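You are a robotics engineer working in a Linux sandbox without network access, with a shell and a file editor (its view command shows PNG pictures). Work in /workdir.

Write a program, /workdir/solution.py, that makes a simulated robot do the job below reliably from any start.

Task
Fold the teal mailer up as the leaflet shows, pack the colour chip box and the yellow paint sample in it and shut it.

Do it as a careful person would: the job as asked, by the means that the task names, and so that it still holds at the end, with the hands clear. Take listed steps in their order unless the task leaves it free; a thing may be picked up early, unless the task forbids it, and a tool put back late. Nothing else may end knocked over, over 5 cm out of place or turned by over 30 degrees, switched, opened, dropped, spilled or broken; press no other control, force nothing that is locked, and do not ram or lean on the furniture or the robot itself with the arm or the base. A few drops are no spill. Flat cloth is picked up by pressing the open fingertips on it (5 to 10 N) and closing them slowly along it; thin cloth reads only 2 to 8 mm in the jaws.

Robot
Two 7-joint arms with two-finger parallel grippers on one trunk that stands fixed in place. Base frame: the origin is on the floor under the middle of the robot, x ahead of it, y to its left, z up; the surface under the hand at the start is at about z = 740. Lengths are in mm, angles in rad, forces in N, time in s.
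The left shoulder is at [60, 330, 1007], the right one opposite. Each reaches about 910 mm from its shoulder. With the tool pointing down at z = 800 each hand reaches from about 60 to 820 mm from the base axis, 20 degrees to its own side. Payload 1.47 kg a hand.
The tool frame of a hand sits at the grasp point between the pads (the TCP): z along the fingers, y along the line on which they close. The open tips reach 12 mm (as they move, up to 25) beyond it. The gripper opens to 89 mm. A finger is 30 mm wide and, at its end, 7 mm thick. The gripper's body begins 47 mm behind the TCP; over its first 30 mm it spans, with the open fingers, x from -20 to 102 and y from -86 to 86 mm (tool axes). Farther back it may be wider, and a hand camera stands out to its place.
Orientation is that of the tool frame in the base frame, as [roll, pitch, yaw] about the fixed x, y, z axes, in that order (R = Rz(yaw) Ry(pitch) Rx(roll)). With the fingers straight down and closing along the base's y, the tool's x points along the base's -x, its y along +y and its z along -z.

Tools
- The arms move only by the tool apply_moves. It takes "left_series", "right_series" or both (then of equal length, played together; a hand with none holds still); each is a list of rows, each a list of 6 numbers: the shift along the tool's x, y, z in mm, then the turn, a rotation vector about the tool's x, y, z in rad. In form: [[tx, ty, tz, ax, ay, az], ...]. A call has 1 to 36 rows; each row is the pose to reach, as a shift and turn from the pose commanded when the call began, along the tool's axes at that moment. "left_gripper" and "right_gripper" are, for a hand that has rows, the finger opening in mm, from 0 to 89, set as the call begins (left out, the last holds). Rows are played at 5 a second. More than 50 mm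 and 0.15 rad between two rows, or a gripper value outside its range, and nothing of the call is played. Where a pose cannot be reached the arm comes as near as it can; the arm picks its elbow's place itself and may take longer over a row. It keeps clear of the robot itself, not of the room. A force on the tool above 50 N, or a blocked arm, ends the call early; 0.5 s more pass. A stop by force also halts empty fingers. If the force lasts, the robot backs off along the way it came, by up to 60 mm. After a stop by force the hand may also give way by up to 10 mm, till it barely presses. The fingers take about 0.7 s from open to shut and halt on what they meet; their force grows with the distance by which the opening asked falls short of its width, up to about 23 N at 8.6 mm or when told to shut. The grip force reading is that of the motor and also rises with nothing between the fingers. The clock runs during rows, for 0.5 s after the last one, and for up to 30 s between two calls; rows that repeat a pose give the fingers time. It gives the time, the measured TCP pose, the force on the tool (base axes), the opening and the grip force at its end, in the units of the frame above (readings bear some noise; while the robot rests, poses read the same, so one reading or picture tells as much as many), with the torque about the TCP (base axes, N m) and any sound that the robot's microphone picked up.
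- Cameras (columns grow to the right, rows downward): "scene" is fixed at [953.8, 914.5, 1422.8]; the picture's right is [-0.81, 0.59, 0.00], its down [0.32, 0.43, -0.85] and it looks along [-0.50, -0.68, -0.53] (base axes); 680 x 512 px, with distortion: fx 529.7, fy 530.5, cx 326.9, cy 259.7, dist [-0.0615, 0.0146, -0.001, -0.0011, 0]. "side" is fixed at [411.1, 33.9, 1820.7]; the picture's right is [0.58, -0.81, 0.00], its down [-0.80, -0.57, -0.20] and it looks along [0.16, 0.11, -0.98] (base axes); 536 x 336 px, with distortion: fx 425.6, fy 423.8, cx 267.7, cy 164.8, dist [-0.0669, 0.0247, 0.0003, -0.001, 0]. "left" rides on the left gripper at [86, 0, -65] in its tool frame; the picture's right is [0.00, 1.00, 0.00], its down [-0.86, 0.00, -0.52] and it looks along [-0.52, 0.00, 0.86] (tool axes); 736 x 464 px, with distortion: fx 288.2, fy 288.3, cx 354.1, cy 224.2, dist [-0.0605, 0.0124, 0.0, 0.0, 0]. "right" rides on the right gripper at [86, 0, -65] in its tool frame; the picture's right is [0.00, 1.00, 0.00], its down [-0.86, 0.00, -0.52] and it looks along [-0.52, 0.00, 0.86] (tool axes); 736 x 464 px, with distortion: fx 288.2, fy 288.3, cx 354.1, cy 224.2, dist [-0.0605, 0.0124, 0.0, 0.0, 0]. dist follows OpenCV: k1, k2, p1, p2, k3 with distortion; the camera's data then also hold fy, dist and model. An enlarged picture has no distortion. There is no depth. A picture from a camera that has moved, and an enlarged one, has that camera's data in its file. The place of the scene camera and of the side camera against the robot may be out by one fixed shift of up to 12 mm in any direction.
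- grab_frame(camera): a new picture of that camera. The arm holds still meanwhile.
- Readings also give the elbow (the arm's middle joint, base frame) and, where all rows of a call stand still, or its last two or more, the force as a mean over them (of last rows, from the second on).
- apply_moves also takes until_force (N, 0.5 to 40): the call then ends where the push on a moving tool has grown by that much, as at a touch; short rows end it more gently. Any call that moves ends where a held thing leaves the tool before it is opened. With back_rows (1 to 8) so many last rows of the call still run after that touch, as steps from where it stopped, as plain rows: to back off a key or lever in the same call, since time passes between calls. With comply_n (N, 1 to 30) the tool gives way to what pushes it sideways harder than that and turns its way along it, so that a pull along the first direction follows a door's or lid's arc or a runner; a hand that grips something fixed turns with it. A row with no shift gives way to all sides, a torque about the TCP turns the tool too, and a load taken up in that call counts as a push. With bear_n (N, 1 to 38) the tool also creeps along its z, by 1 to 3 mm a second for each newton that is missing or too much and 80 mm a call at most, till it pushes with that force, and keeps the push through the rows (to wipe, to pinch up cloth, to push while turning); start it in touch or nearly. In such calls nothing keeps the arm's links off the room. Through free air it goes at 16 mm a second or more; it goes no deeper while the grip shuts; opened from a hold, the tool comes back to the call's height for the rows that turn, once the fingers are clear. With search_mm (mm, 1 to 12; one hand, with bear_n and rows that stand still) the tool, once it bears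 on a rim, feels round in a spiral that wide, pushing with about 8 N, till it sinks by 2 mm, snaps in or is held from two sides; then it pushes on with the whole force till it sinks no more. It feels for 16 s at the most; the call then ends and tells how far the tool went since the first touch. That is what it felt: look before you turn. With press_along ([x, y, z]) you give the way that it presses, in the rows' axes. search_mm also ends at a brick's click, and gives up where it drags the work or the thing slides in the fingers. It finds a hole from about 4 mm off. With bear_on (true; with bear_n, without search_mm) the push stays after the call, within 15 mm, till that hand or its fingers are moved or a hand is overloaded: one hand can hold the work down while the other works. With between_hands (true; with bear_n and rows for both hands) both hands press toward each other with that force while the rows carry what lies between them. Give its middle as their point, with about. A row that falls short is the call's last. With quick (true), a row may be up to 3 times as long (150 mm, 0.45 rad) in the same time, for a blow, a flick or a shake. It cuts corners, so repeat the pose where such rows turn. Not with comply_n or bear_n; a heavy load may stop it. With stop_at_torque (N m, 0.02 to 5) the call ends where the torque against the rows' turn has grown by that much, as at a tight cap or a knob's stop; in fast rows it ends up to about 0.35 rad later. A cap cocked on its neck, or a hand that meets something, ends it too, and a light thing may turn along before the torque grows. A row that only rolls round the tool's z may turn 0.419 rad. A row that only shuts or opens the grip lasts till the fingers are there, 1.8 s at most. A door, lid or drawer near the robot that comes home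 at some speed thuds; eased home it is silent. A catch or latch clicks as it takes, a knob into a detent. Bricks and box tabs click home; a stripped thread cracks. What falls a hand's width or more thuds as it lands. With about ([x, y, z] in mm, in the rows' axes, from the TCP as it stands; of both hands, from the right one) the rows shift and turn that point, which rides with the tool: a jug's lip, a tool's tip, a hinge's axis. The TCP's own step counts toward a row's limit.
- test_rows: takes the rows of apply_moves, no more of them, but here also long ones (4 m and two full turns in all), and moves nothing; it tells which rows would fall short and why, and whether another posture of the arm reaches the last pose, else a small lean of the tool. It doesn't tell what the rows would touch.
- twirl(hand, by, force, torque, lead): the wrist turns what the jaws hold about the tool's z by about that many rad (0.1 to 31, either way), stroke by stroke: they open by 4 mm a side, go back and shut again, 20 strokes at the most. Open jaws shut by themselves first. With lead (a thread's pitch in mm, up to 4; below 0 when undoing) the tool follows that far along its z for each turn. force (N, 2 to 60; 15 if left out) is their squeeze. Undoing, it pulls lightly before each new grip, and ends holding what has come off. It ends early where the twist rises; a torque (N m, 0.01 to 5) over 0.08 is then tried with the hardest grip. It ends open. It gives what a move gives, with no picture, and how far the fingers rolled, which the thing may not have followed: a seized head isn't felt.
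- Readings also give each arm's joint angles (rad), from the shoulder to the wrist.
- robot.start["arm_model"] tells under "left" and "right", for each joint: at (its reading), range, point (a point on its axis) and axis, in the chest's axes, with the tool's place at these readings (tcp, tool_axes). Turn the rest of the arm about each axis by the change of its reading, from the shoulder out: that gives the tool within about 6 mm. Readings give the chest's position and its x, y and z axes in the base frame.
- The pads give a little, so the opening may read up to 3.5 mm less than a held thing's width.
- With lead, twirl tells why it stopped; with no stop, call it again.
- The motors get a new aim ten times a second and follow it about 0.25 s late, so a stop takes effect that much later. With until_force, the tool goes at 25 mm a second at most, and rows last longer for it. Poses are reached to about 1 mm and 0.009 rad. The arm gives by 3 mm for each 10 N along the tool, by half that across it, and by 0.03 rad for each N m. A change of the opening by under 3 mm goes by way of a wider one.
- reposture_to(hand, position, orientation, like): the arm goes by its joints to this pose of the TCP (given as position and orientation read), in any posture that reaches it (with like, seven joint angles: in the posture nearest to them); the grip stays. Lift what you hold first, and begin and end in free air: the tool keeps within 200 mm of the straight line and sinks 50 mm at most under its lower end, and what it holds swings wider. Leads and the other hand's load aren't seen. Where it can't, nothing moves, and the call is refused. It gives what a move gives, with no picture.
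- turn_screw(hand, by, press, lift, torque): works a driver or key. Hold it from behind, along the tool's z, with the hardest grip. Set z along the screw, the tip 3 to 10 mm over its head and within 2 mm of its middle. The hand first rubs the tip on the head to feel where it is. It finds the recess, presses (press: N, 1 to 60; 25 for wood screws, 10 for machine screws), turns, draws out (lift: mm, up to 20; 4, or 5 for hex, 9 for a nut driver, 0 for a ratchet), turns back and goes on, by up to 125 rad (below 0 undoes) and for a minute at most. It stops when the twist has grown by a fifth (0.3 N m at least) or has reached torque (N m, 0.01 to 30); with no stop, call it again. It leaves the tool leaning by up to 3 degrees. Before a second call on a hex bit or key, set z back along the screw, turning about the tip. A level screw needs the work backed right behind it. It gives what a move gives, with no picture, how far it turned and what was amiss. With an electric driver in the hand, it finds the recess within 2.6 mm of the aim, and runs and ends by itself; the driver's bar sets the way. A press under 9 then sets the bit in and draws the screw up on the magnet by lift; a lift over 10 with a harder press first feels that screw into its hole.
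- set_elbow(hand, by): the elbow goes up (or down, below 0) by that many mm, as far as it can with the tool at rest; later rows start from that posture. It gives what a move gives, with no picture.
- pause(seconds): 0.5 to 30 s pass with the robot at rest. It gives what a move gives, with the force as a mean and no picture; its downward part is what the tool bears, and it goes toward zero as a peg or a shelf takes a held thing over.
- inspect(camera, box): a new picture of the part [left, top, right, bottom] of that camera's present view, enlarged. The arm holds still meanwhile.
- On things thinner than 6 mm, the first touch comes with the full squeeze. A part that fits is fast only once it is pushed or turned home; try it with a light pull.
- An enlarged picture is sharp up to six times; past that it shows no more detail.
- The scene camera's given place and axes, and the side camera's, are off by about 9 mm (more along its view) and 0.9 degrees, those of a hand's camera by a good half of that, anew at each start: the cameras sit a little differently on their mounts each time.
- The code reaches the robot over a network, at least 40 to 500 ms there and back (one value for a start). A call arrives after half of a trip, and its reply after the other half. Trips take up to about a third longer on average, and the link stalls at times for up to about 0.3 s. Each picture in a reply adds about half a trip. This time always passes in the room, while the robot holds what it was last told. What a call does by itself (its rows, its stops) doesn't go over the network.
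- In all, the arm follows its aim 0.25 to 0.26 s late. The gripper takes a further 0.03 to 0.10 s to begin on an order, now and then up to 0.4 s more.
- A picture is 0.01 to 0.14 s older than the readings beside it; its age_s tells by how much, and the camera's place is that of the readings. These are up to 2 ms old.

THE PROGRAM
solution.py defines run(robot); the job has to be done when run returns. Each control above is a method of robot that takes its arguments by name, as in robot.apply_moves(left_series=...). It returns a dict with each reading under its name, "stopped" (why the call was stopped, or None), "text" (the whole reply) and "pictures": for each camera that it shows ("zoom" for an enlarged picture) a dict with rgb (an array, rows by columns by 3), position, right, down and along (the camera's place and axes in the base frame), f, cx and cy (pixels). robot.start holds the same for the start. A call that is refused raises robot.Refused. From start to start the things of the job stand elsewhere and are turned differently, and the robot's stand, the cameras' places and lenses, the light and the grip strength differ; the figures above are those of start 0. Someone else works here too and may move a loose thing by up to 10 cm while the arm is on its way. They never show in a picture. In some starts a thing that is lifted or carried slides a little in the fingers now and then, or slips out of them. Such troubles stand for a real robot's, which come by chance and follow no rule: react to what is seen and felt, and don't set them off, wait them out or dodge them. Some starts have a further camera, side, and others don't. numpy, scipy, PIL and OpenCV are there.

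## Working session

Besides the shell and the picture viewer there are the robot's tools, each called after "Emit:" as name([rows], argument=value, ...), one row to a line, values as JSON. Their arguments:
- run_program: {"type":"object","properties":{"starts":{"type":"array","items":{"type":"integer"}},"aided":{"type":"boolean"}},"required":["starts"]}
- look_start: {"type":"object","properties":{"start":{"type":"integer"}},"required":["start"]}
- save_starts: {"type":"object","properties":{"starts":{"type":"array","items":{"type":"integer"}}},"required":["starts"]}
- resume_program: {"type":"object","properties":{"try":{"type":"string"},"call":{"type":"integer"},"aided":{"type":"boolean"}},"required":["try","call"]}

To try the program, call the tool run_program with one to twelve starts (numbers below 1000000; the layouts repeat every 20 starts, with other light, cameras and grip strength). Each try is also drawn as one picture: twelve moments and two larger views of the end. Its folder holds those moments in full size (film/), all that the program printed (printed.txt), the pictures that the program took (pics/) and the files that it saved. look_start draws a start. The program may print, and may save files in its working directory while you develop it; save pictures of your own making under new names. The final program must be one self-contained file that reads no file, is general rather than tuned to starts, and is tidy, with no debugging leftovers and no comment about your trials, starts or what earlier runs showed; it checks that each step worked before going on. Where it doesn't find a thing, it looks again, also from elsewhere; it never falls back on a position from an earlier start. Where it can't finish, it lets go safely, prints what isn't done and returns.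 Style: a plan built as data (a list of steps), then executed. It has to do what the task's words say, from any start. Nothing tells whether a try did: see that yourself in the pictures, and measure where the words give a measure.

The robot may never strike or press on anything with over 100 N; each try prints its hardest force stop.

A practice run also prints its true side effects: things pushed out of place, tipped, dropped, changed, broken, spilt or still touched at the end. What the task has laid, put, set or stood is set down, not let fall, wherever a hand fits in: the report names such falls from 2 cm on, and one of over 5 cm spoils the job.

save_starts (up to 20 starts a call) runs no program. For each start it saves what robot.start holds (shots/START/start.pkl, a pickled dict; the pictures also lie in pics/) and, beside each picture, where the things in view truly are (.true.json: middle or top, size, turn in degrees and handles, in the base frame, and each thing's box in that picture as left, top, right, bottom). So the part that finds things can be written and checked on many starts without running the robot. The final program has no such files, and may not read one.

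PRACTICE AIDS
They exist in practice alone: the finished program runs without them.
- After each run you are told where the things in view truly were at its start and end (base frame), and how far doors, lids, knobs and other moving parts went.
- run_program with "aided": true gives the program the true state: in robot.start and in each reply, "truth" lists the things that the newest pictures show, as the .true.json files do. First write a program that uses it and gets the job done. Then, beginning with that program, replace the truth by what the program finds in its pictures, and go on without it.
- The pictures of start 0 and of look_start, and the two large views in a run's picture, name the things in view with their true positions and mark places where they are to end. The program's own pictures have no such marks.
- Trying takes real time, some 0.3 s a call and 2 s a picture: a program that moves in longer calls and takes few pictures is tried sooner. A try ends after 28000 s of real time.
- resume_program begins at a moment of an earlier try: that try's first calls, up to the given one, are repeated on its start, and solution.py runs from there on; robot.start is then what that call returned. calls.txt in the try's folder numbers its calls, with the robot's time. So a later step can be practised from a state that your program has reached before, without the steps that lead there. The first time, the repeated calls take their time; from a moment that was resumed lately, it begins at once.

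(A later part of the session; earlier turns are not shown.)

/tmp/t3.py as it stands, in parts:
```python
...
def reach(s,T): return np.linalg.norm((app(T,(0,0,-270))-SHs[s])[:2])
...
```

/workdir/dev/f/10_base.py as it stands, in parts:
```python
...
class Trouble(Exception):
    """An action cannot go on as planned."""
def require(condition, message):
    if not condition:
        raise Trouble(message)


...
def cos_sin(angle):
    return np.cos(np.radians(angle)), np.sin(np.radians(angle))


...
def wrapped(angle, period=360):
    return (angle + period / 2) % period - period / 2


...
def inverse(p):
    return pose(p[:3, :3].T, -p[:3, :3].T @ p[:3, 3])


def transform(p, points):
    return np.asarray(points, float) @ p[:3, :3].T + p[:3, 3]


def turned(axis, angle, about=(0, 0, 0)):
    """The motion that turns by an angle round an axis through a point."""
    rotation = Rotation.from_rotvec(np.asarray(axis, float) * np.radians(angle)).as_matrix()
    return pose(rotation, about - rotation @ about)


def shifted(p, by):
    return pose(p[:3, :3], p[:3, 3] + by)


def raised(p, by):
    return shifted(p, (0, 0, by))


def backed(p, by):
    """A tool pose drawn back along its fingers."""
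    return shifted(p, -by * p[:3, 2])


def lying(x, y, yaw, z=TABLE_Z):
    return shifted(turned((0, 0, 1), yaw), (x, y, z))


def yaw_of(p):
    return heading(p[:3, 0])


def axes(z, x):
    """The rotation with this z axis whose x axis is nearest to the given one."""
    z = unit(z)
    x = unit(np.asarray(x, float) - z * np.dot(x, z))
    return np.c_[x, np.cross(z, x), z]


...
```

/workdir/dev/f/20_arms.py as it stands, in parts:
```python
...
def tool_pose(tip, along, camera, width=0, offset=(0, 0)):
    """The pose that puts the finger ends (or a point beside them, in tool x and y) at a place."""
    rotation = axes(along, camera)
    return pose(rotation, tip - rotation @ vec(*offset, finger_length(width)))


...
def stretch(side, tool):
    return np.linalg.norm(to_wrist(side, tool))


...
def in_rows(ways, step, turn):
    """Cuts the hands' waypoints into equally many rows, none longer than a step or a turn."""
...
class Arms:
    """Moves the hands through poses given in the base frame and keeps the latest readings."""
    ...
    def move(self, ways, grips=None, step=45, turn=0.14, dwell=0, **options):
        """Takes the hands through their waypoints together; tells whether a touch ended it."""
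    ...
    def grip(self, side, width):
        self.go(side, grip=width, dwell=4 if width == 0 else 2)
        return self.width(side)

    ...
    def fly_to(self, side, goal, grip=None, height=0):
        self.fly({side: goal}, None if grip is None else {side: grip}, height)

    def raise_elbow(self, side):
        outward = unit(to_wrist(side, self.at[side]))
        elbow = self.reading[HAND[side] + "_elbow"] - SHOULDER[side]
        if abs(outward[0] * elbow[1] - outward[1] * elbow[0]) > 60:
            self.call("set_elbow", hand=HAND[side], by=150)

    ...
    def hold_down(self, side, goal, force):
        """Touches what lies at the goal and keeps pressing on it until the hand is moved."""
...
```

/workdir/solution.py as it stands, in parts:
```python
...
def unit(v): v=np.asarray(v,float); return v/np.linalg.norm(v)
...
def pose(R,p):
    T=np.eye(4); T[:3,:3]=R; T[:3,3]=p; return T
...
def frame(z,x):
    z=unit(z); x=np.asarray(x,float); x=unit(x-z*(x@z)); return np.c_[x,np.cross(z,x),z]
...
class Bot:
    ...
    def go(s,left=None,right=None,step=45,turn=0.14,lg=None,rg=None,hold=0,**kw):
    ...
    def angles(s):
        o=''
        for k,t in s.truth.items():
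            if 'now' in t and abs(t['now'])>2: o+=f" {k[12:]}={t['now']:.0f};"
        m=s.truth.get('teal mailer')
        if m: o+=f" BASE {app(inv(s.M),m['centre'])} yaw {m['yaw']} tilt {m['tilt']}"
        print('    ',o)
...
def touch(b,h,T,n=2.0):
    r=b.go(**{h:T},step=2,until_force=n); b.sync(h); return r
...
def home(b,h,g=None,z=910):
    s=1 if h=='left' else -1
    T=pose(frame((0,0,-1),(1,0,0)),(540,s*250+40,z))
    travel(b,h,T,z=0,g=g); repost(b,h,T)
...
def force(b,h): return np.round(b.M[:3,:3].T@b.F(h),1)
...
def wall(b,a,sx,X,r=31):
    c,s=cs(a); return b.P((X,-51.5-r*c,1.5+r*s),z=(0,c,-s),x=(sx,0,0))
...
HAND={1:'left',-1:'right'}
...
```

```bash
cd /workdir/dev/f && cat > 30_model.py <<'EOF'


# ------------------------------------------------------------------------- the mailer and goods

BOARD = 3.0         # thickness of the card
WALL_Y = 51.5       # creases of the front and back wall
SIDE_X = 83.0       # creases of the side walls
HEIGHT = 58.5       # of a wall, from crease to crease
LID = 99.0          # length of the lid, from its hinge to the tuck flap
MIDDLE = vec(0, 40, 0)      # centre of the smallest circle round the flat blank

Panel = namedtuple("Panel", "parent hinge axis outline")


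def mirrored(half):
    return half + [(-x, y) for x, y in reversed(half)]


def named(part, side):
    return f"{HAND[side]} {part}"


def blank_panels():
    """The panels of the flat blank; each folds up about its hinge by a positive angle."""
    notch = [(10.5 * c, -109.3 + 10.5 * s) for c, s in map(cos_sin, (0, 30, 60, 85))]
    corner = [(47 + 20 * c, 241.5 + 20 * s) for c, s in map(cos_sin, (0, 22, 45, 68, 90))]
    curve = [(71.7 + 52.5 * s, 171.9 - 59.9 * c) for c, s in map(cos_sin, np.linspace(0, 71.6, 7))]
    ear = [(79.7, 54.5), (123, 54.5), (126, 57.5), (126, 92), (104, 107), (79.7, 107)]
    panels = {
        "floor": Panel(None, (0, 0), (1, 0), mirrored([(83, -51.5), (83, 51.5)])),
        "front wall": Panel("floor", (0, -51.5), (-1, 0), mirrored([(79.7, -51.5), (79.7, -109.3)] + notch)),
        "back wall": Panel("floor", (0, 51.5), (1, 0), mirrored([(79.7, 51.5), (79.7, 110)])),
        "lid": Panel("back wall", (0, 110), (1, 0), mirrored([(71.7, 110), (71.7, 209)])),
        "tuck flap": Panel("lid", (0, 209), (1, 0), mirrored([(67, 209)] + corner)),
    }
    for side in SIDES:
        for part, parent, outline in (
                ("front ear", "front wall", [(x, -y) for x, y in ear]),
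                ("back ear", "back wall", ear),
                ("outer wall", "floor", [(83, -52.5), (141.5, -52.5), (141.5, 52.5), (83, 52.5)]),
                ("wall top", named("outer wall", side), [(141.5, -48), (148.5, -48), (148.5, 48), (141.5, 48)]),
                ("inner wall", named("wall top", side), [(148.5, -48), (204, -45), (204, -8.5), (207.5, -8.5),
                                                         (207.5, 8.5), (204, 8.5), (204, 45), (148.5, 48)]),
                ("wing", "lid", curve + [(121.5, 185), (71.7, 202)])):
            outline = [(side * x, y) for x, y in outline]
            panels[named(part, side)] = Panel(parent, (outline[0][0], 0), (0, -side), outline)
    return panels


PANELS = blank_panels()


def panel_poses(angles):
    """Where each panel is in the mailer's frame when the creases stand at these angles."""
    poses = {}
    for name, panel in PANELS.items():
        fold = turned((*panel.axis, 0), angles[name], vec(*panel.hinge, BOARD / 2))
        poses[name] = poses[panel.parent] @ fold if panel.parent else fold
    return poses


def distance_from_blank(point):
    """How far a point of the mailer's frame lies outside the flat blank."""
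    where = (float(point[0]), float(point[1]))
    return min(-cv2.pointPolygonTest(np.float32(panel.outline), where, True) for panel in PANELS.values())


# set_x is where the hand sets it down in the mailer, and final_x where it is then pushed.
Good = namedtuple("Good", "name length width height grip_z set_x final_x")
SAMPLE = Good("yellow paint sample", 76, 40, 20, 5.5, 20, 40)
CHIP_BOX = Good("colour chip box", 70, 45, 17, 8.0, -22, -22)
GOODS = (SAMPLE, CHIP_BOX)
EOF
cat > 50_job.py <<'EOF'


# -------------------------------------------------------------------------------------- the job

# The mailer is folded with its lid toward the robot, where the lid reaches over the table's edge.
WORKPLACE = lying(540, 40, 90)
TURNING_PLACE = vec(470, 40)


class Job:
    """What is known of the mailer and the goods, and tool poses relative to the mailer."""

    def __init__(self, robot):
        self.arms = Arms(robot)
        self.eyes = Eyes(self.arms, robot.start["pictures"])
        self.mailer = None                          # its pose
        self.angles = dict.fromkeys(PANELS, 0.0)    # of its creases
        self.goods = {}                             # their poses
        self.finished = set()                       # actions that ran to their end

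    def local(self, point):
        return transform(inverse(self.mailer), point)

    def tool(self, tip, along, camera, width=0, offset=(0, 0)):
        return self.mailer @ tool_pose(tip, along, camera, width, offset)

    def sidelong(self, side, x, y, z, lean, width=0, offset=(0, 0)):
        """The hand comes from its own end of the mailer, with the camera toward the front."""
        c, s = cos_sin(lean)
        return self.tool((side * x, y, z), (-side * s, 0, -c), (0, -1, 0), width, offset)

    def moved(self, tool, motion):
        """A tool pose after a motion given in the mailer's frame."""
        return self.mailer @ motion @ inverse(self.mailer) @ tool

    def stand_by(self, *sides, height=0):
        """Takes hands to where they are clear of the mailer and their cameras see it."""
        ahead = 0 if self.mailer is None else np.clip(transform(self.mailer, MIDDLE)[0] - 520, 0, 100)
        place = shifted(WORKPLACE, (ahead, 0, 0))
        goals = {side: place @ tool_pose((side * 190, 20, 150), (-side, 0, -1), (0, -1, 0)) for side in sides}
        self.arms.fly(goals, dict.fromkeys(sides, 0), height)

    def survey(self, changed=()):
        """Measures the mailer's pose and the angles of the named creases."""
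        views = [self.eyes.look(side) for side in SIDES]
        self.mailer, self.angles = self.eyes.measure_mailer(views, self.mailer, self.angles, changed)
        return views

    def clear_hands(self):
        """Lets go of whatever is held and takes the hands out of the way."""
        arms = self.arms
        if arms.carrying:
            side, arms.carrying = arms.carrying, None
            if arms.width(side) > 15:
                arms.touch(side, raised(arms.aim[side], TABLE_Z - arms.tip(side)[2]), 3)
                arms.grip(side, min(89, arms.width(side) + 10))
        for side in SIDES:
            if arms.tip(side)[2] < TABLE_Z + 230:
                arms.grip(side, min(89, max(arms.width(side), 0) + 12))
                arms.go(side, backed(arms.aim[side], 60), step=20)
        self.stand_by(*SIDES, height=1000)
EOF
cat > 60_steps.py <<'EOF'


# ---------------------------------------------------------- finding the things and making room

def look_around(job):
    """Finds the flat blank, calibrates the hand cameras on it and finds the goods."""
    eyes = job.eyes
    views = list(eyes.start_views)
    job.mailer = eyes.find_blank(views)
    job.stand_by(*SIDES, height=980)
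    views += [eyes.look(side) for side in SIDES]
    x = job.arms.aim[LEFT][0, 3] + 20
    job.arms.fly({side: pose(axes((0, -0.2 * side, -1), (0, side, 0)), (x, 40 + 180 * side, 960)) for side in SIDES})
    views += [eyes.look(side) for side in SIDES]
    job.mailer = eyes.calibrate(views)
    for good in GOODS:
        job.goods[good] = eyes.find_good(good, views)
    for good in GOODS:
        search_for(job, good)
    job.stand_by(*SIDES)


def search_for(job, good):
    """Looks from other places for a good that has been lost sight of."""
    for x, y in ((480, 330), (480, -300), (620, 250), (620, -220), (500, 40)):
        if job.goods[good] is not None:
            return
        side = LEFT if y > 0 else RIGHT
        job.arms.fly_to(side, pose(axes((0.3, 0, -1), (1, 0, 0)), (x, y, 1010)), 0, height=1000)
        job.goods[good] = job.eyes.find_good(good, [job.eyes.look(side), *job.eyes.fixed_views()])
        job.stand_by(side, height=1000)
    require(job.goods[good] is not None, f"the {good.name} is nowhere to be seen")


def scooping(mailer, side, x, y, z, width=45):
    """The open hand astride the front wall, with the inner edge of its outer pad at (x, y, z)."""
    c, s = cos_sin(6)
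    return mailer @ tool_pose((x, y, z), (0, s, -c), (-side, 0, 0), width, (0, -side * width / 2))


def scoop_choice(mailer):
    """How far a hand must stretch to lift the front wall, which hand it is and where it lifts."""
    front = -mailer[:2, 1]
    sides = SIDES if front[0] > 0.8 else [LEFT if front[1] > 0 else RIGHT]
    return min((stretch(side, scooping(mailer, side, x, -114, 0)), side, x) for side in sides for x in (-28, 28))


def push_needed(mailer):
    """How far the blank has to be pushed by its front edge until that edge is within reach."""
    for distance in range(0, 200, 20):
        if scoop_choice(shifted(mailer, distance * mailer[:3, 1]))[0] <= REACH - 15 * (distance > 0):
            return distance
    raise Trouble("the front wall is out of reach")


def route_to_workplace(mailer):
    """Poses through which the blank slides, turning where its circle is clear of the leaflet."""
    yaws = np.linspace(yaw_of(mailer), yaw_of(mailer) + wrapped(90 - yaw_of(mailer)), 30)
    turning = [shifted(lying(*TURNING_PLACE, yaw), -turned((0, 0, 1), yaw)[:3, :3] @ MIDDLE) for yaw in yaws]
    return [mailer] + turning + [WORKPLACE]


def in_the_way(job, point):
    """Whether a good that lies here would be met by the sliding blank or by the working hands."""
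    x, y, _ = transform(inverse(WORKPLACE), point)
    if abs(x) < 300 and abs(y) < 170:
        return True
    pushed = shifted(job.mailer, push_needed(job.mailer) * job.mailer[:3, 1])
    route = in_rows({0: [job.mailer] + route_to_workplace(pushed)}, 25, 0.2)[0]
    fingers = transform(job.mailer, (0, -130, 0))
    return (np.linalg.norm((point - fingers)[:2]) < 115
            or min(distance_from_blank(transform(inverse(p), point)) for p in route) < 52)


def goods_in_the_way(job):
    return [good for good in GOODS if in_the_way(job, job.goods[good][:3, 3])]


def nearer_hand(place):
    return LEFT if place[1, 3] > WORKPLACE[1, 3] else RIGHT


def gripping(side, good, place, pitch):
    """The pose that takes a good across its width, the hand leaning toward its camera by pitch."""
    outward = place[:3, 3] - SHOULDER[side]
    camera = place[:3, 0] * np.sign(place[:3, 0] @ outward)
    c, s = cos_sin(pitch)
    along = c * vec(*DOWN) - s * camera
    # For a far good the hand leans back toward the shoulder instead.
    excess = max(0, np.linalg.norm(outward[:2]) - REACH + 10)
    along[:2] += unit(outward[:2]) * min(excess / WRIST, 0.4)
    return tool_pose(raised(place, good.grip_z)[:3, 3], along, camera, good.width)


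def pick_up(job, good, pitch, toward_camera=0):
    """Takes a good, looking at it anew on the way down; returns the hand that holds it."""
    arms, side = job.arms, nearer_hand(job.goods[good])
    for height in (100, 45, 45, 45):
        believed = job.goods[good]
        arms.fly_to(side, raised(gripping(side, good, believed, pitch), height), good.width + 28, 790 + height)
        job.goods[good] = job.eyes.find_good(good, [job.eyes.look(side)], near=believed)
        require(job.goods[good] is not None, f"the {good.name} is not where it was")
        if height < 100 and np.linalg.norm((job.goods[good] - believed)[:2, 3]) < 12:
            break
    grasp = gripping(side, good, job.goods[good], pitch)
    grasp = shifted(grasp, toward_camera * unit(grasp[:3, 0] * (1, 1, 0)))
    arms.go(side, raised(grasp, good.height + 4))
    require(not arms.touch(side, grasp, 6), f"a finger came down on the {good.name}")
    arms.carrying = side
    require(abs(arms.grip(side, 0) - good.width) < 5, f"the fingers did not get the {good.name}")
    return side


def set_down(job, side, good, goal, spare):
    """Lowers a good until it stands, opens the fingers by the spare width and draws them out."""
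    arms = job.arms
    arms.go(side, raised(goal, 8), step=15, until_force=12)
    require(arms.touch(side, raised(goal, -6), 2), f"there is nothing under the {good.name}")
    require(arms.at[side][2, 3] < goal[2, 3] + 5, f"the {good.name} does not go all the way down")
    arms.carrying = None
    arms.grip(side, good.width + spare)
    arms.go(side, raised(goal, 40))


def park(job, good, taken):
    """Moves a good to the nearest place beside the work that is not taken."""
    side = nearer_hand(job.goods[good])
    others = [p[:3, 3] for other, p in job.goods.items() if other is not good and p is not None]
    start = job.goods[good][:3, 3]
    spots = [vec(x, 40 + side * y, TABLE_Z) for x in range(510, 631, 30) for y in range(305, 411, 15)]
    spots.sort(key=lambda spot: np.linalg.norm(spot - start) + abs(spot[0] - 540))
    spot = next((spot for spot in spots
                 if all(np.linalg.norm(spot - other) > 110 for other in others) and not taken(spot)), None)
    require(spot is not None, f"there is no room for the {good.name}")
    side = pick_up(job, good, 0)
    place = lying(spot[0], spot[1], 0)
    goal = gripping(side, good, place, 0)
    passes_close = any(np.linalg.norm(other - p) < 100 for other in others
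                       for p in np.linspace(job.arms.tip(side), spot, 10))
    lift = 30 if passes_close else 14
    job.arms.fly_to(side, raised(goal, lift), height=goal[2, 3] + lift)
    set_down(job, side, good, goal, 25)
    job.goods[good] = place
    job.stand_by(side, height=860)


def make_room(job):
    for good in goods_in_the_way(job):
        park(job, good, partial(in_the_way, job))


def push_nearer(job):
    """Pushes the blank toward the robot with both fingertips on its front edge."""
    arms, width = job.arms, 80
    c, s = cos_sin(24)

    def pushing(y, z):
        return job.tool((0, y, z), (0, -s, -c), (0, -1, 0), width, (-PAD, 0))

    side = min(SIDES, key=lambda hand: stretch(hand, pushing(-118, 0)))
    distance = push_needed(job.mailer)
    arms.fly_to(side, pushing(-118, 12), width, height=880)
    require(arms.touch(side, pushing(-118, -4)), "there is no table beside the front edge")
    z = job.local(arms.tip(side, (-PAD, 0)))[2] - 0.3
    arms.go(side, pushing(-118, z), pushing(distance - 109, z), step=8)
    job.mailer = shifted(job.mailer, distance * job.mailer[:3, 1])
    arms.go(side, pushing(-116, z), pushing(-116, 60))
    job.stand_by(side, height=880)


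# ---------------------------------------------------------------------- the front and back wall

def raise_front_wall(job, side, x):
    """One hand holds the floor down; the other gets a pad under the front wall and pinches it."""
    arms = job.arms
    lean = job.mailer[:2, :2].T @ (0, -side)
    lean = unit((lean[0], max(lean[1], 0.2)))
    holding = job.tool((x, 32, BOARD), (*-lean, -1), (*-lean, 1), offset=(-PAD, 0))
    at = partial(scooping, job.mailer, side, x)
    arms.fly_to(-side, raised(holding, 12), 0, height=880)
    arms.hold_down(-side, holding, 25)
    arms.fly_to(side, at(-114, 8 if job.angles["front wall"] < 18 else 70), 45, height=900)
    table = 0

    def on_arc(angle, radius, lower=0, width=45):
        c, s = cos_sin(angle)
        return at(-WALL_Y - radius * c, table + radius * s - lower, width)

    if job.angles["front wall"] < 18:
        # The rubber pad, pressed on the card's edge, takes the edge along and leaves the wall ajar.
        if arms.touch(side, at(-114, -4)):
            table = job.local(arms.tip(side, (0, -side * 22.5)))[2] - 0.7
        arms.go(side, at(-109, table), on_arc(0, 50), *(on_arc(angle, 50) for angle in range(0, 67, 3)))
        arms.go(side, *(on_arc(angle, 51) for angle in (58, 50, 42, 36)), on_arc(32, 58), on_arc(32, 66),
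                at(-112, 25), at(-112, 10))
    first = np.clip(job.angles["front wall"] - 15, 25, 57)
    arms.go(side, *(on_arc(angle, 56, 14) for angle in np.linspace(first, 57, 5)))
    arms.go(side, *(on_arc(angle, 56, lower, 20) for angle, lower in
                    ((57, 14), (57, 14), (66, 16), (75, 19), (84, 22), (90, 25))), grip=20)
    arms.go(side, pinching_front_wall(job, side, x, 90), grip=0, dwell=4)
    require(1.5 < arms.width(side) < 5.5, "the front wall is not between the fingers")
    arms.go(-side, raised(arms.aim[-side], 80))
    job.stand_by(-side, height=880)


def pinching_front_wall(job, side, x, angle):
    c, s = cos_sin(angle)
    return job.tool((x, -WALL_Y - 31 * c, BOARD / 2 + 31 * s), (0, c, -s), (-side, 0, 0))


def carry_mailer(job, side, route):
    """Slides the mailer over the table by the wall that the hand pinches."""
    grasp = inverse(job.mailer) @ job.arms.aim[side]
    for first in range(0, len(route), 8):
        job.arms.go(side, *(p @ grasp for p in route[first:first + 8]), step=20, turn=0.11)
        job.mailer = route[first:first + 8][-1]
        job.arms.raise_elbow(side)


def fold_front_wall(job):
    """Raises the front wall, slides the blank to the workplace by it and creases it to stand."""
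    arms = job.arms
    _, side, x = scoop_choice(job.mailer)
    raise_front_wall(job, side, x)
    if np.greater(gap(job.mailer, WORKPLACE), (25, 0.2)).any():
        carry_mailer(job, side, route_to_workplace(job.mailer))
    else:
        carry_mailer(job, side, [WORKPLACE])
    pinching = partial(pinching_front_wall, job, side, x)
    arms.go(side, *map(pinching, np.linspace(90, 142, 12)), dwell=1)
    for depth in (6, 12, 16, 19):
        arms.go(side, raised(pinching(142), -depth), step=3, dwell=2)
        if arms.force(side)[2] > 21:
            break
    arms.go(side, *map(pinching, np.linspace(142, 88, 9)), dwell=1)
    job.angles["front wall"] = 85
    arms.grip(side, 30)
    arms.go(side, raised(arms.aim[side], 60))
    job.stand_by(side, height=900)


def fold_back_wall(job):
    """Lifts the lid by its overhanging end, lays it over and presses the back wall's crease."""
    arms, side = job.arms, LEFT

    def behind(angle, along, lean, clearance=1.5, width=60):
        """The outer finger on the outside of the wall and lid, which stand at the angle."""
        c, s = cos_sin(angle)
        c_lean, s_lean = cos_sin(lean)
        tip = (side * 25, WALL_Y + along * c + clearance * s, BOARD / 2 + along * s - clearance * c)
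        return job.tool(tip, (0, -s_lean, -c_lean), (-side, 0, 0), width, (0, side * width / 2))

    holding = job.tool((-side * 172, 0, BOARD), (side * 0.25, 0, -1), (-side, 0, 0), 60, (PAD, 0))
    arms.fly_to(-side, raised(holding, 12), 60, height=880)
    arms.hold_down(-side, holding, 24)
    first = np.clip(job.angles["back wall"] - 20, 0, 60)
    arms.fly_to(side, behind(first, 232, 30, -58), 60, height=900 + 2.5 * first)
    arms.go(side, behind(first, 232, 30, 21), behind(first, 196, 30, 21), step=15)
    arms.go(side, *(behind(angle, 196 - min(angle, 60) / 6, np.interp(angle, (0, 90, 135), (30, 22, 45)))
                    for angle in np.linspace(first, 135, 24)))
    arms.go(side, behind(135, 165, 52), behind(135, 135, 55, 6), step=15)
    arms.go(side, behind(135, 125, 50, 8, 0), grip=0, dwell=2)
    root = behind(138, 48, 40, 7, 0)
    arms.go(side, behind(136, 70, 45, 8, 0), root, step=15)
    for depth in (8, 14, 20, 25):
        arms.go(side, shifted(root, job.mailer[:3, :3] @ (0, -0.3 * depth, -depth)), step=3, dwell=2)
        if arms.force(side)[2] > 22:
            break
    job.angles["back wall"] = 87
    clear = behind(70, 130, 55, 30, 0)
    arms.go(side, root, behind(125, 70, 50, 9, 0), behind(110, 90, 55, 9, 0), behind(90, 110, 55, 12, 0),
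            clear, shifted(clear, job.mailer[:3, :3] @ (side * 200, 0, 60)), step=20)
    arms.go(-side, raised(arms.aim[-side], 10), raised(arms.aim[-side], 80))
    job.stand_by(*SIDES, height=880)


# ------------------------------------------------------------------------ the ears and side walls

def pinching_corner(job, side, angle):
    """The hand takes the front wall near its own end, leaning out of the other hand's way."""
    c, s = cos_sin(angle)
    c_lean, s_lean = cos_sin(25)
    up_the_wall = vec(0, -c, s)
    tip = vec(side * 38, -WALL_Y, BOARD / 2) + 30 * up_the_wall
    return job.tool(tip, -(c_lean * up_the_wall + vec(side * s_lean, 0, 0)), (side, 0, 0))


def hold_front_wall(job, side):
    arms = job.arms
    pinching = pinching_corner(job, side, np.clip(job.angles["front wall"], 80, 90))
    arms.fly_to(side, backed(pinching, 60), 40, height=880)
    arms.go(side, pinching, step=20)
    require(1.5 < arms.grip(side, 0) < 5.5, "the front wall is not between the fingers")
    arms.go(side, pinching_corner(job, side, 90))
    if np.greater(gap(job.mailer, WORKPLACE), (12, 0.07)).any():
        carry_mailer(job, side, [WORKPLACE])


def release_front_wall(job, side):
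    job.arms.grip(side, 30)
    job.arms.go(side, backed(pinching_corner(job, side, 90), 70))


def sweep_flap(job, side, end, hinge, z, lean, over):
    """With shut fingers, folds an upright flap round its hinge to the over angle and lets it go.

    The flap is at the back (end +1) or at the front (end -1), and points outward along X.
    """
    def at(dx, dy, dz=0):
        return job.sidelong(side, hinge[0] + BOARD + dx, end * (hinge[1] + dy + PAD), z + dz, lean)

    def folded_to(angle):
        c, s = cos_sin(angle)
        return at(36 * c, -36 * s - 31.5)

    round_the_hinge = ((36, 2), (35, -10), (29, -25), (17, -38), (8, -52), (1, -60), (-8, -63))
    job.arms.go(side, at(75, 24, 25), at(36, 24), step=30)
    job.arms.go(side, *(at(*p) for p in round_the_hinge), *map(folded_to, np.linspace(120, over, 6)),
                step=12, dwell=1)
    job.arms.go(side, *map(folded_to, np.linspace(over, 105, 5)), at(45, -63), at(75, -63, 25), step=20)


def fold_ears(job, side):
    hold_front_wall(job, -side)
    sweep_flap(job, side, 1, (79.7, 52.5), 20, 55, 165)
    sweep_flap(job, side, -1, (79.7, 51.5), 20, 55, 165)
    job.arms.go(side, *(job.sidelong(side, x, 0, z, 55) for x, z in ((120, 22), (68, 22), (120, 22), (165, 60))),
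                step=15)
    job.angles.update({named("front ear", side): 88, named("back ear", side): 88})
    release_front_wall(job, -side)
    job.stand_by(*SIDES, height=880)


def square_back_wall(job, side):
    """Pushes the back wall upright by the lid's wing, or its ear would catch the side wall."""
    job.arms.go(side, *(job.sidelong(side, x, 105, 95, 55) for x in (165, 102)), step=30)
    job.arms.go(side, *(job.sidelong(side, x, y, 95, 55) for x, y in ((102, 52), (102, 80), (165, 80))), step=12)


def roll_side_wall(job, side):
    """Raises a side wall and rolls it over the ears, between the two fingers, into its slot."""
    arms = job.arms

    def forming(x, z, lean, width=54):
        """The open hand with the inner edge of its inner pad at (x, z)."""
        return job.sidelong(side, x, -8, z, lean, width, (0, side * width / 2))

    def tilted(angle):
        return job.moved(holding, turned((0, -side, 0), angle, vec(-side * (SIDE_X + 1.5), 0, 0)))

    hold_front_wall(job, -side)
    holding = arms.aim[-side]
    if job.angles[named("outer wall", -side)] < 45:
        square_back_wall(job, side)
    # The holding hand tips the mailer, so that the other gets a finger under the flap.
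    arms.go(side, forming(235, 75, 55), grip=54)
    arms.go(-side, *map(tilted, np.linspace(2, 20, 6)))
    arms.go(side, forming(215, 58, 55), forming(172, 58, 55), step=20)
    arms.go(-side, *map(tilted, np.linspace(18, 0, 8)))
    way = []
    for angle in range(37, 87, 7):
        c, s = cos_sin(angle)
        way.append(forming(SIDE_X + 102 * c, BOARD / 2 + 102 * s, np.interp(angle, (55, 90), (55, 45))))
    for angle in range(10, 91, 10):
        c, s = cos_sin(angle)
        share = angle / 90
        radius = 45 - 7 * share
        way.append(forming(86 - 10 * share - radius * s, 60 + 1.5 * share + radius * c, 45 - 20 * share))
    arms.go(side, *way)
    for angle, lean in ((105, 20), (120, 15), (132, 10), (143, 6)):
        c, s = cos_sin(angle)
        x, z = 76 - 38 * s + 1.5 * c, 60 + 38 * c + 1.5 * s
        width = (89 - x) / cos_sin(lean)[0]
        arms.go(side, forming(x, z, lean, width), grip=width, dwell=1)
    arms.go(side, forming(54, 20, 3, 34), forming(55, 8, 0, 34), grip=34, step=5, dwell=1)
    for x, width in ((75, 24), (78, 16), (79.5, 0)):
        arms.go(side, forming(x, 8, 0, 0), grip=width, dwell=2)
    require(arms.width(side) < 4 * BOARD, "the side wall does not close over the ears")
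    arms.grip(side, 30)
    arms.go(side, raised(arms.aim[side], 80))
    seat_side_wall(job, side)
    job.angles.update({named(part, side): 90 for part in ("outer wall", "wall top", "inner wall")})
    release_front_wall(job, -side)
    job.stand_by(*SIDES, height=880)


def seat_side_wall(job, side):
    """Presses on top of the rolled wall, so that its tab clicks home."""
    def pressing(z):
        return job.tool((side * 80, -8, z), (-side * 0.2, 0.2, -1), (0, -1, 0))

    job.arms.go(side, pressing(75), grip=0, dwell=2)
    for z in (62, 58, 55, 52):
        job.arms.go(side, pressing(z), step=4, dwell=1)
        if job.arms.force(side)[2] > 14:
            break
    job.arms.go(side, pressing(100))


# -------------------------------------------------------------------------------------- packing

PACKING_PITCH = 10      # keeps the hand off the upright lid


def pack(job, good):
    arms = job.arms
    search_for(job, good)
    side = nearer_hand(job.goods[good])
    if stretch(side, gripping(side, good, job.goods[good], PACKING_PITCH)) > REACH - 15:
        park(job, good, lambda spot: False)
    side = pick_up(job, good, PACKING_PITCH)
    c, s = cos_sin(PACKING_PITCH)

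    def inside(x, z, width=good.width, y=4):
        return job.tool((x, y, z), (0, s, -c), (0, -1, 0), width)

    low, high = good.grip_z + BOARD, good.grip_z + 72
    beside = inside(side * 190, good.grip_z + 14, y=-10)
    arms.fly_to(side, beside, height=beside[2, 3])
    arms.go(side, inside(side * 170, high, y=-10), inside(good.set_x, high, y=-10), inside(good.set_x, high))
    require(abs(arms.width(side) - good.width) < 5, f"the {good.name} has turned in the fingers")
    set_down(job, side, good, inside(good.set_x, low), 7)
    if good.final_x != good.set_x:
        start, end = good.set_x - good.width / 2 - 14, good.final_x - good.width / 2 - 7
        arms.go(side, inside(start, 45, 0), grip=0, dwell=2)
        arms.go(side, inside(start, 9, 0), inside(end, 9, 0), inside(end - 5, 9, 0), step=10)
    arms.go(side, inside(0, 85, y=-5), inside(side * 150, 130, y=-15))
    job.goods[good] = job.mailer @ lying(good.final_x, 4, 90, BOARD)
    job.stand_by(side)


# -------------------------------------------------------------------------------------- the lid

LID_HINGE = vec(54.5, 60)       # its Y and Z once the side walls hold the back wall


def pinching_tuck(job, side, lid, tuck, down=0):
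    """The hand takes the tuck flap from above; lid and tuck are the angles of their creases."""
    c_lean, s_lean = cos_sin(22)
    up_the_wall, up_the_lid, up_the_flap = (vec(0, *cos_sin(86 + a)) for a in (0, lid, lid + tuck))
    crease = vec(side * 15, WALL_Y, BOARD / 2) + HEIGHT * up_the_wall + (LID - down) * up_the_lid
    along = -(c_lean * up_the_flap + vec(side * s_lean, 0, 0))
    return job.tool(crease + 14 * up_the_flap, along, (side, 0, 0))


def hold_tuck(job, side):
    arms = job.arms
    pinching = pinching_tuck(job, side, job.angles["back wall"] + job.angles["lid"] - 86, job.angles["tuck flap"])
    arms.fly_to(side, backed(pinching, 70), 60, height=1000)
    arms.go(side, pinching, step=20)
    require(1.5 < arms.grip(side, 0) < 5.5, "the tuck flap is not between the fingers")
    arms.go(side, pinching_tuck(job, side, 4, 0, down=2))


def fold_wing(job, side):
    hold_tuck(job, -side)
    sweep_flap(job, side, 1, (71.7, 55.6), 112, 62, 165)
    job.angles[named("wing", side)] = 93
    job.arms.grip(-side, 40)
    job.arms.go(-side, backed(pinching_tuck(job, -side, 4, 0), 70))
    job.stand_by(side)
    job.stand_by(-side, height=1000)


def hold_rim(job, side):
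    """Presses the shut fingers on the front wall's rim."""
    arms = job.arms
    arms.go(side, job.sidelong(side, 160, -54, 110, 55), *(job.sidelong(side, 56, -54, z, 55) for z in (80, 72)))
    require(arms.touch(side, job.sidelong(side, 56, -54, 55, 55), 3), "the front wall is not under the hand")
    arms.go(side, raised(arms.aim[side], -4), step=2, dwell=1)


def release_rim(job, side):
    job.arms.go(side, raised(job.arms.aim[side], 10), job.sidelong(side, 150, -54, 100, 55))


def fold_tuck(job):
    """Creases the tuck flap only a little past square, since its spring is to hold the lid shut."""
    arms, side = job.arms, LEFT
    hold_rim(job, -side)
    hold_tuck(job, side)
    arms.go(side, *(pinching_tuck(job, side, 4 - 42 * u, 105 * u) for u in np.linspace(0, 1, 12)), dwell=1)
    arms.go(side, *(pinching_tuck(job, side, 38 * (u * u - 1), 105 - 53 * u) for u in np.linspace(0, 1, 7)),
            dwell=1)
    job.angles.update({"lid": -11, "tuck flap": 55})
    arms.grip(side, 22)
    arms.go(side, backed(pinching_tuck(job, side, 0, 52), 50))
    release_rim(job, -side)
    job.stand_by(-side)
    job.stand_by(side, height=1000)


def on_lid(opening, along):
    """Y and Z of a point on the outside of the lid, which stands open by an angle."""
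    c, s = cos_sin(opening)
    return LID_HINGE + along * vec(-c, s) + BOARD / 2 * vec(s, c)


def on_tuck(opening, tuck, along):
    c, s = cos_sin(opening)
    c_flap, s_flap = cos_sin(opening - tuck)
    return LID_HINGE + LID * vec(-c, s) + along * vec(-c_flap, s_flap) + BOARD / 2 * vec(s_flap, c_flap)


def shut_lid(job):
    """One finger pushes the lid down while the other bends the tuck flap in behind the front wall."""
    arms, side, width = job.arms, LEFT, 48

    def pushing(point, lean, opened=width):
        c, s = cos_sin(lean)
        return job.tool((0, *point), (0, -s, -c), (side, 0, 0), opened, (0, -side * opened / 2))

    def forming(opening, tuck):
        front = on_tuck(opening, tuck, 34)
        back = min((on_lid(opening, along) for along in np.arange(20, 98, 0.25)),
                   key=lambda point: abs(np.linalg.norm(point - front) - width))
        return pushing(back, np.degrees(np.arctan2(front[1] - back[1], back[0] - front[0])))

    def backing(x, y, z):
        return job.tool((-side * x, y, z), (side * 0.56, -0.56, -0.61), (-side, -1, 0), offset=(PAD, -side * 5))

    first = np.clip(194 - job.angles["back wall"] - job.angles["lid"], 58, 125)
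    hold_rim(job, -side)
    arms.fly_to(side, raised(pushing(on_lid(first, 88), 30, 72), 75), 72, height=1000)
    arms.go(side, *(pushing(on_lid(opening, 88), 30, 72) for opening in np.linspace(first, 58, 11)))
    arms.go(side, pushing(on_lid(56, 82), 28), grip=width, dwell=1)
    arms.go(side, forming(54, 56), forming(48, 62), step=6)
    # From here on the mailer is pushed backward, so the other hand stands behind it.
    release_rim(job, -side)
    arms.go(-side, job.sidelong(-side, 170, 60, 100, 55))
    arms.fly_to(-side, backing(130, 100, 70))
    arms.go(-side, backing(30, 85, 50), backing(0, 70, 42), backing(0, 54, 42), step=20)
    for opening, tuck in ((42, 75), (38, 92), (36, 110), (30, 108), (24, 104)):
        arms.go(side, forming(opening, tuck), step=4, dwell=1)
    for opening, lean in ((18, -16), (12, -9), (6, -2), (0, 6), (-7, 12)):
        arms.go(side, pushing(on_lid(opening, 53), lean), step=4, turn=0.05, dwell=1)
    job.angles.update({"lid": 90, "tuck flap": 88})
    arms.move({side: [raised(arms.aim[side], 60)], -side: [backing(50, 104, 82)]}, step=15)
    arms.go(-side, backing(150, 104, 100))
    job.stand_by(*SIDES, height=880)
EOF
cat > 70_plan.py <<'EOF'


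# ------------------------------------------------------------------------------------- the plan

# An action is repeated until its check holds. "creases" are those that the action changes.
Step = namedtuple("Step", "goal action check creases")
TRIES = 4


def creases_within(low, high, *creases):
    return lambda job: all(low <= job.angles[crease] <= high for crease in creases)


def crease_step(goal, action, low, high, *creases):
    return Step(goal, action, creases_within(low, high, *creases), creases)


def ears_step(side):
    return crease_step(f"fold in the {HAND[side]} ears", partial(fold_ears, side=side), 72, 115,
                       named("front ear", side), named("back ear", side))


def side_wall_step(side):
    return crease_step(f"roll in the {HAND[side]} side wall", partial(roll_side_wall, side=side), 72, 108,
                       *(named(part, side) for part in ("outer wall", "wall top", "inner wall")))


def wing_step(side):
    return crease_step(f"fold the lid's {HAND[side]} wing", partial(fold_wing, side=side), 84, 115,
                       named("wing", side))


def packing_step(good):
    def is_inside(job):
        place = job.goods[good]
        return place is not None and (np.abs(job.local(place[:3, 3])[:2]) < (55, 25)).all()

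    return Step(f"pack the {good.name}", partial(pack, good=good), is_inside, ())


PLAN = [
    Step("find the mailer and the goods", look_around, lambda job: len(job.goods) == len(GOODS), ()),
    Step("move the goods out of the way", make_room, lambda job: not goods_in_the_way(job), ()),
    Step("bring the front wall within reach", push_nearer, lambda job: not push_needed(job.mailer), ()),
    crease_step("fold up the front wall", fold_front_wall, 74, 110, "front wall"),
    crease_step("fold up the back wall", fold_back_wall, 76, 110, "back wall"),
    ears_step(RIGHT),
    ears_step(LEFT),
    side_wall_step(LEFT),
    side_wall_step(RIGHT),
    packing_step(SAMPLE),
    packing_step(CHIP_BOX),
    wing_step(LEFT),
    wing_step(RIGHT),
    crease_step("fold the tuck flap", fold_tuck, 40, 75, "tuck flap"),
    crease_step("shut the lid", shut_lid, 82, 100, "lid"),
]


def take_stock(job, step):
    """Looks at the mailer and the goods after an action."""
    views = job.survey(step.creases)
    for good in job.goods:
        job.goods[good] = job.eyes.find_good(good, views, near=job.goods[good])


def carry_out(job, step):
    """Tries a step until its check holds; tells whether it does."""
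    for _ in range(TRIES):
        try:
            if step.check(job):
                return True
            step.action(job)
        except Trouble as trouble:
            print(f"Trying to {step.goal}: {trouble}.")
            job.clear_hands()
        take_stock(job, step)
    return step.check(job)


def run(robot):
    job = Job(robot)
    for index, step in enumerate(PLAN):
        try:
            done = carry_out(job, step)
        except Trouble as trouble:
            print(f"Giving up: {trouble}.")
            done = False
        if not done:
            print("Not done: " + "; ".join(later.goal for later in PLAN[index:]) + ".")
            return
    print("The mailer is folded, packed and shut.")
EOF
cat > 40_eyes.py <<'EOF'


# --------------------------------------------------------------------------------------- vision

class Eyes:
    pass
EOF
cat > ../build.sh <<'EOF'
#!/bin/bash
# usage: build.sh [addon files in dev/]  -> solution.py
cd /workdir
cat dev/f/[1-7]*.py > solution.py
for a in "$@"; do cat dev/$a.py >> solution.py; done
python3 -m py_compile solution.py && wc -l solution.py
EOF
chmod +x ../build.sh
```

```text
(no output)
```

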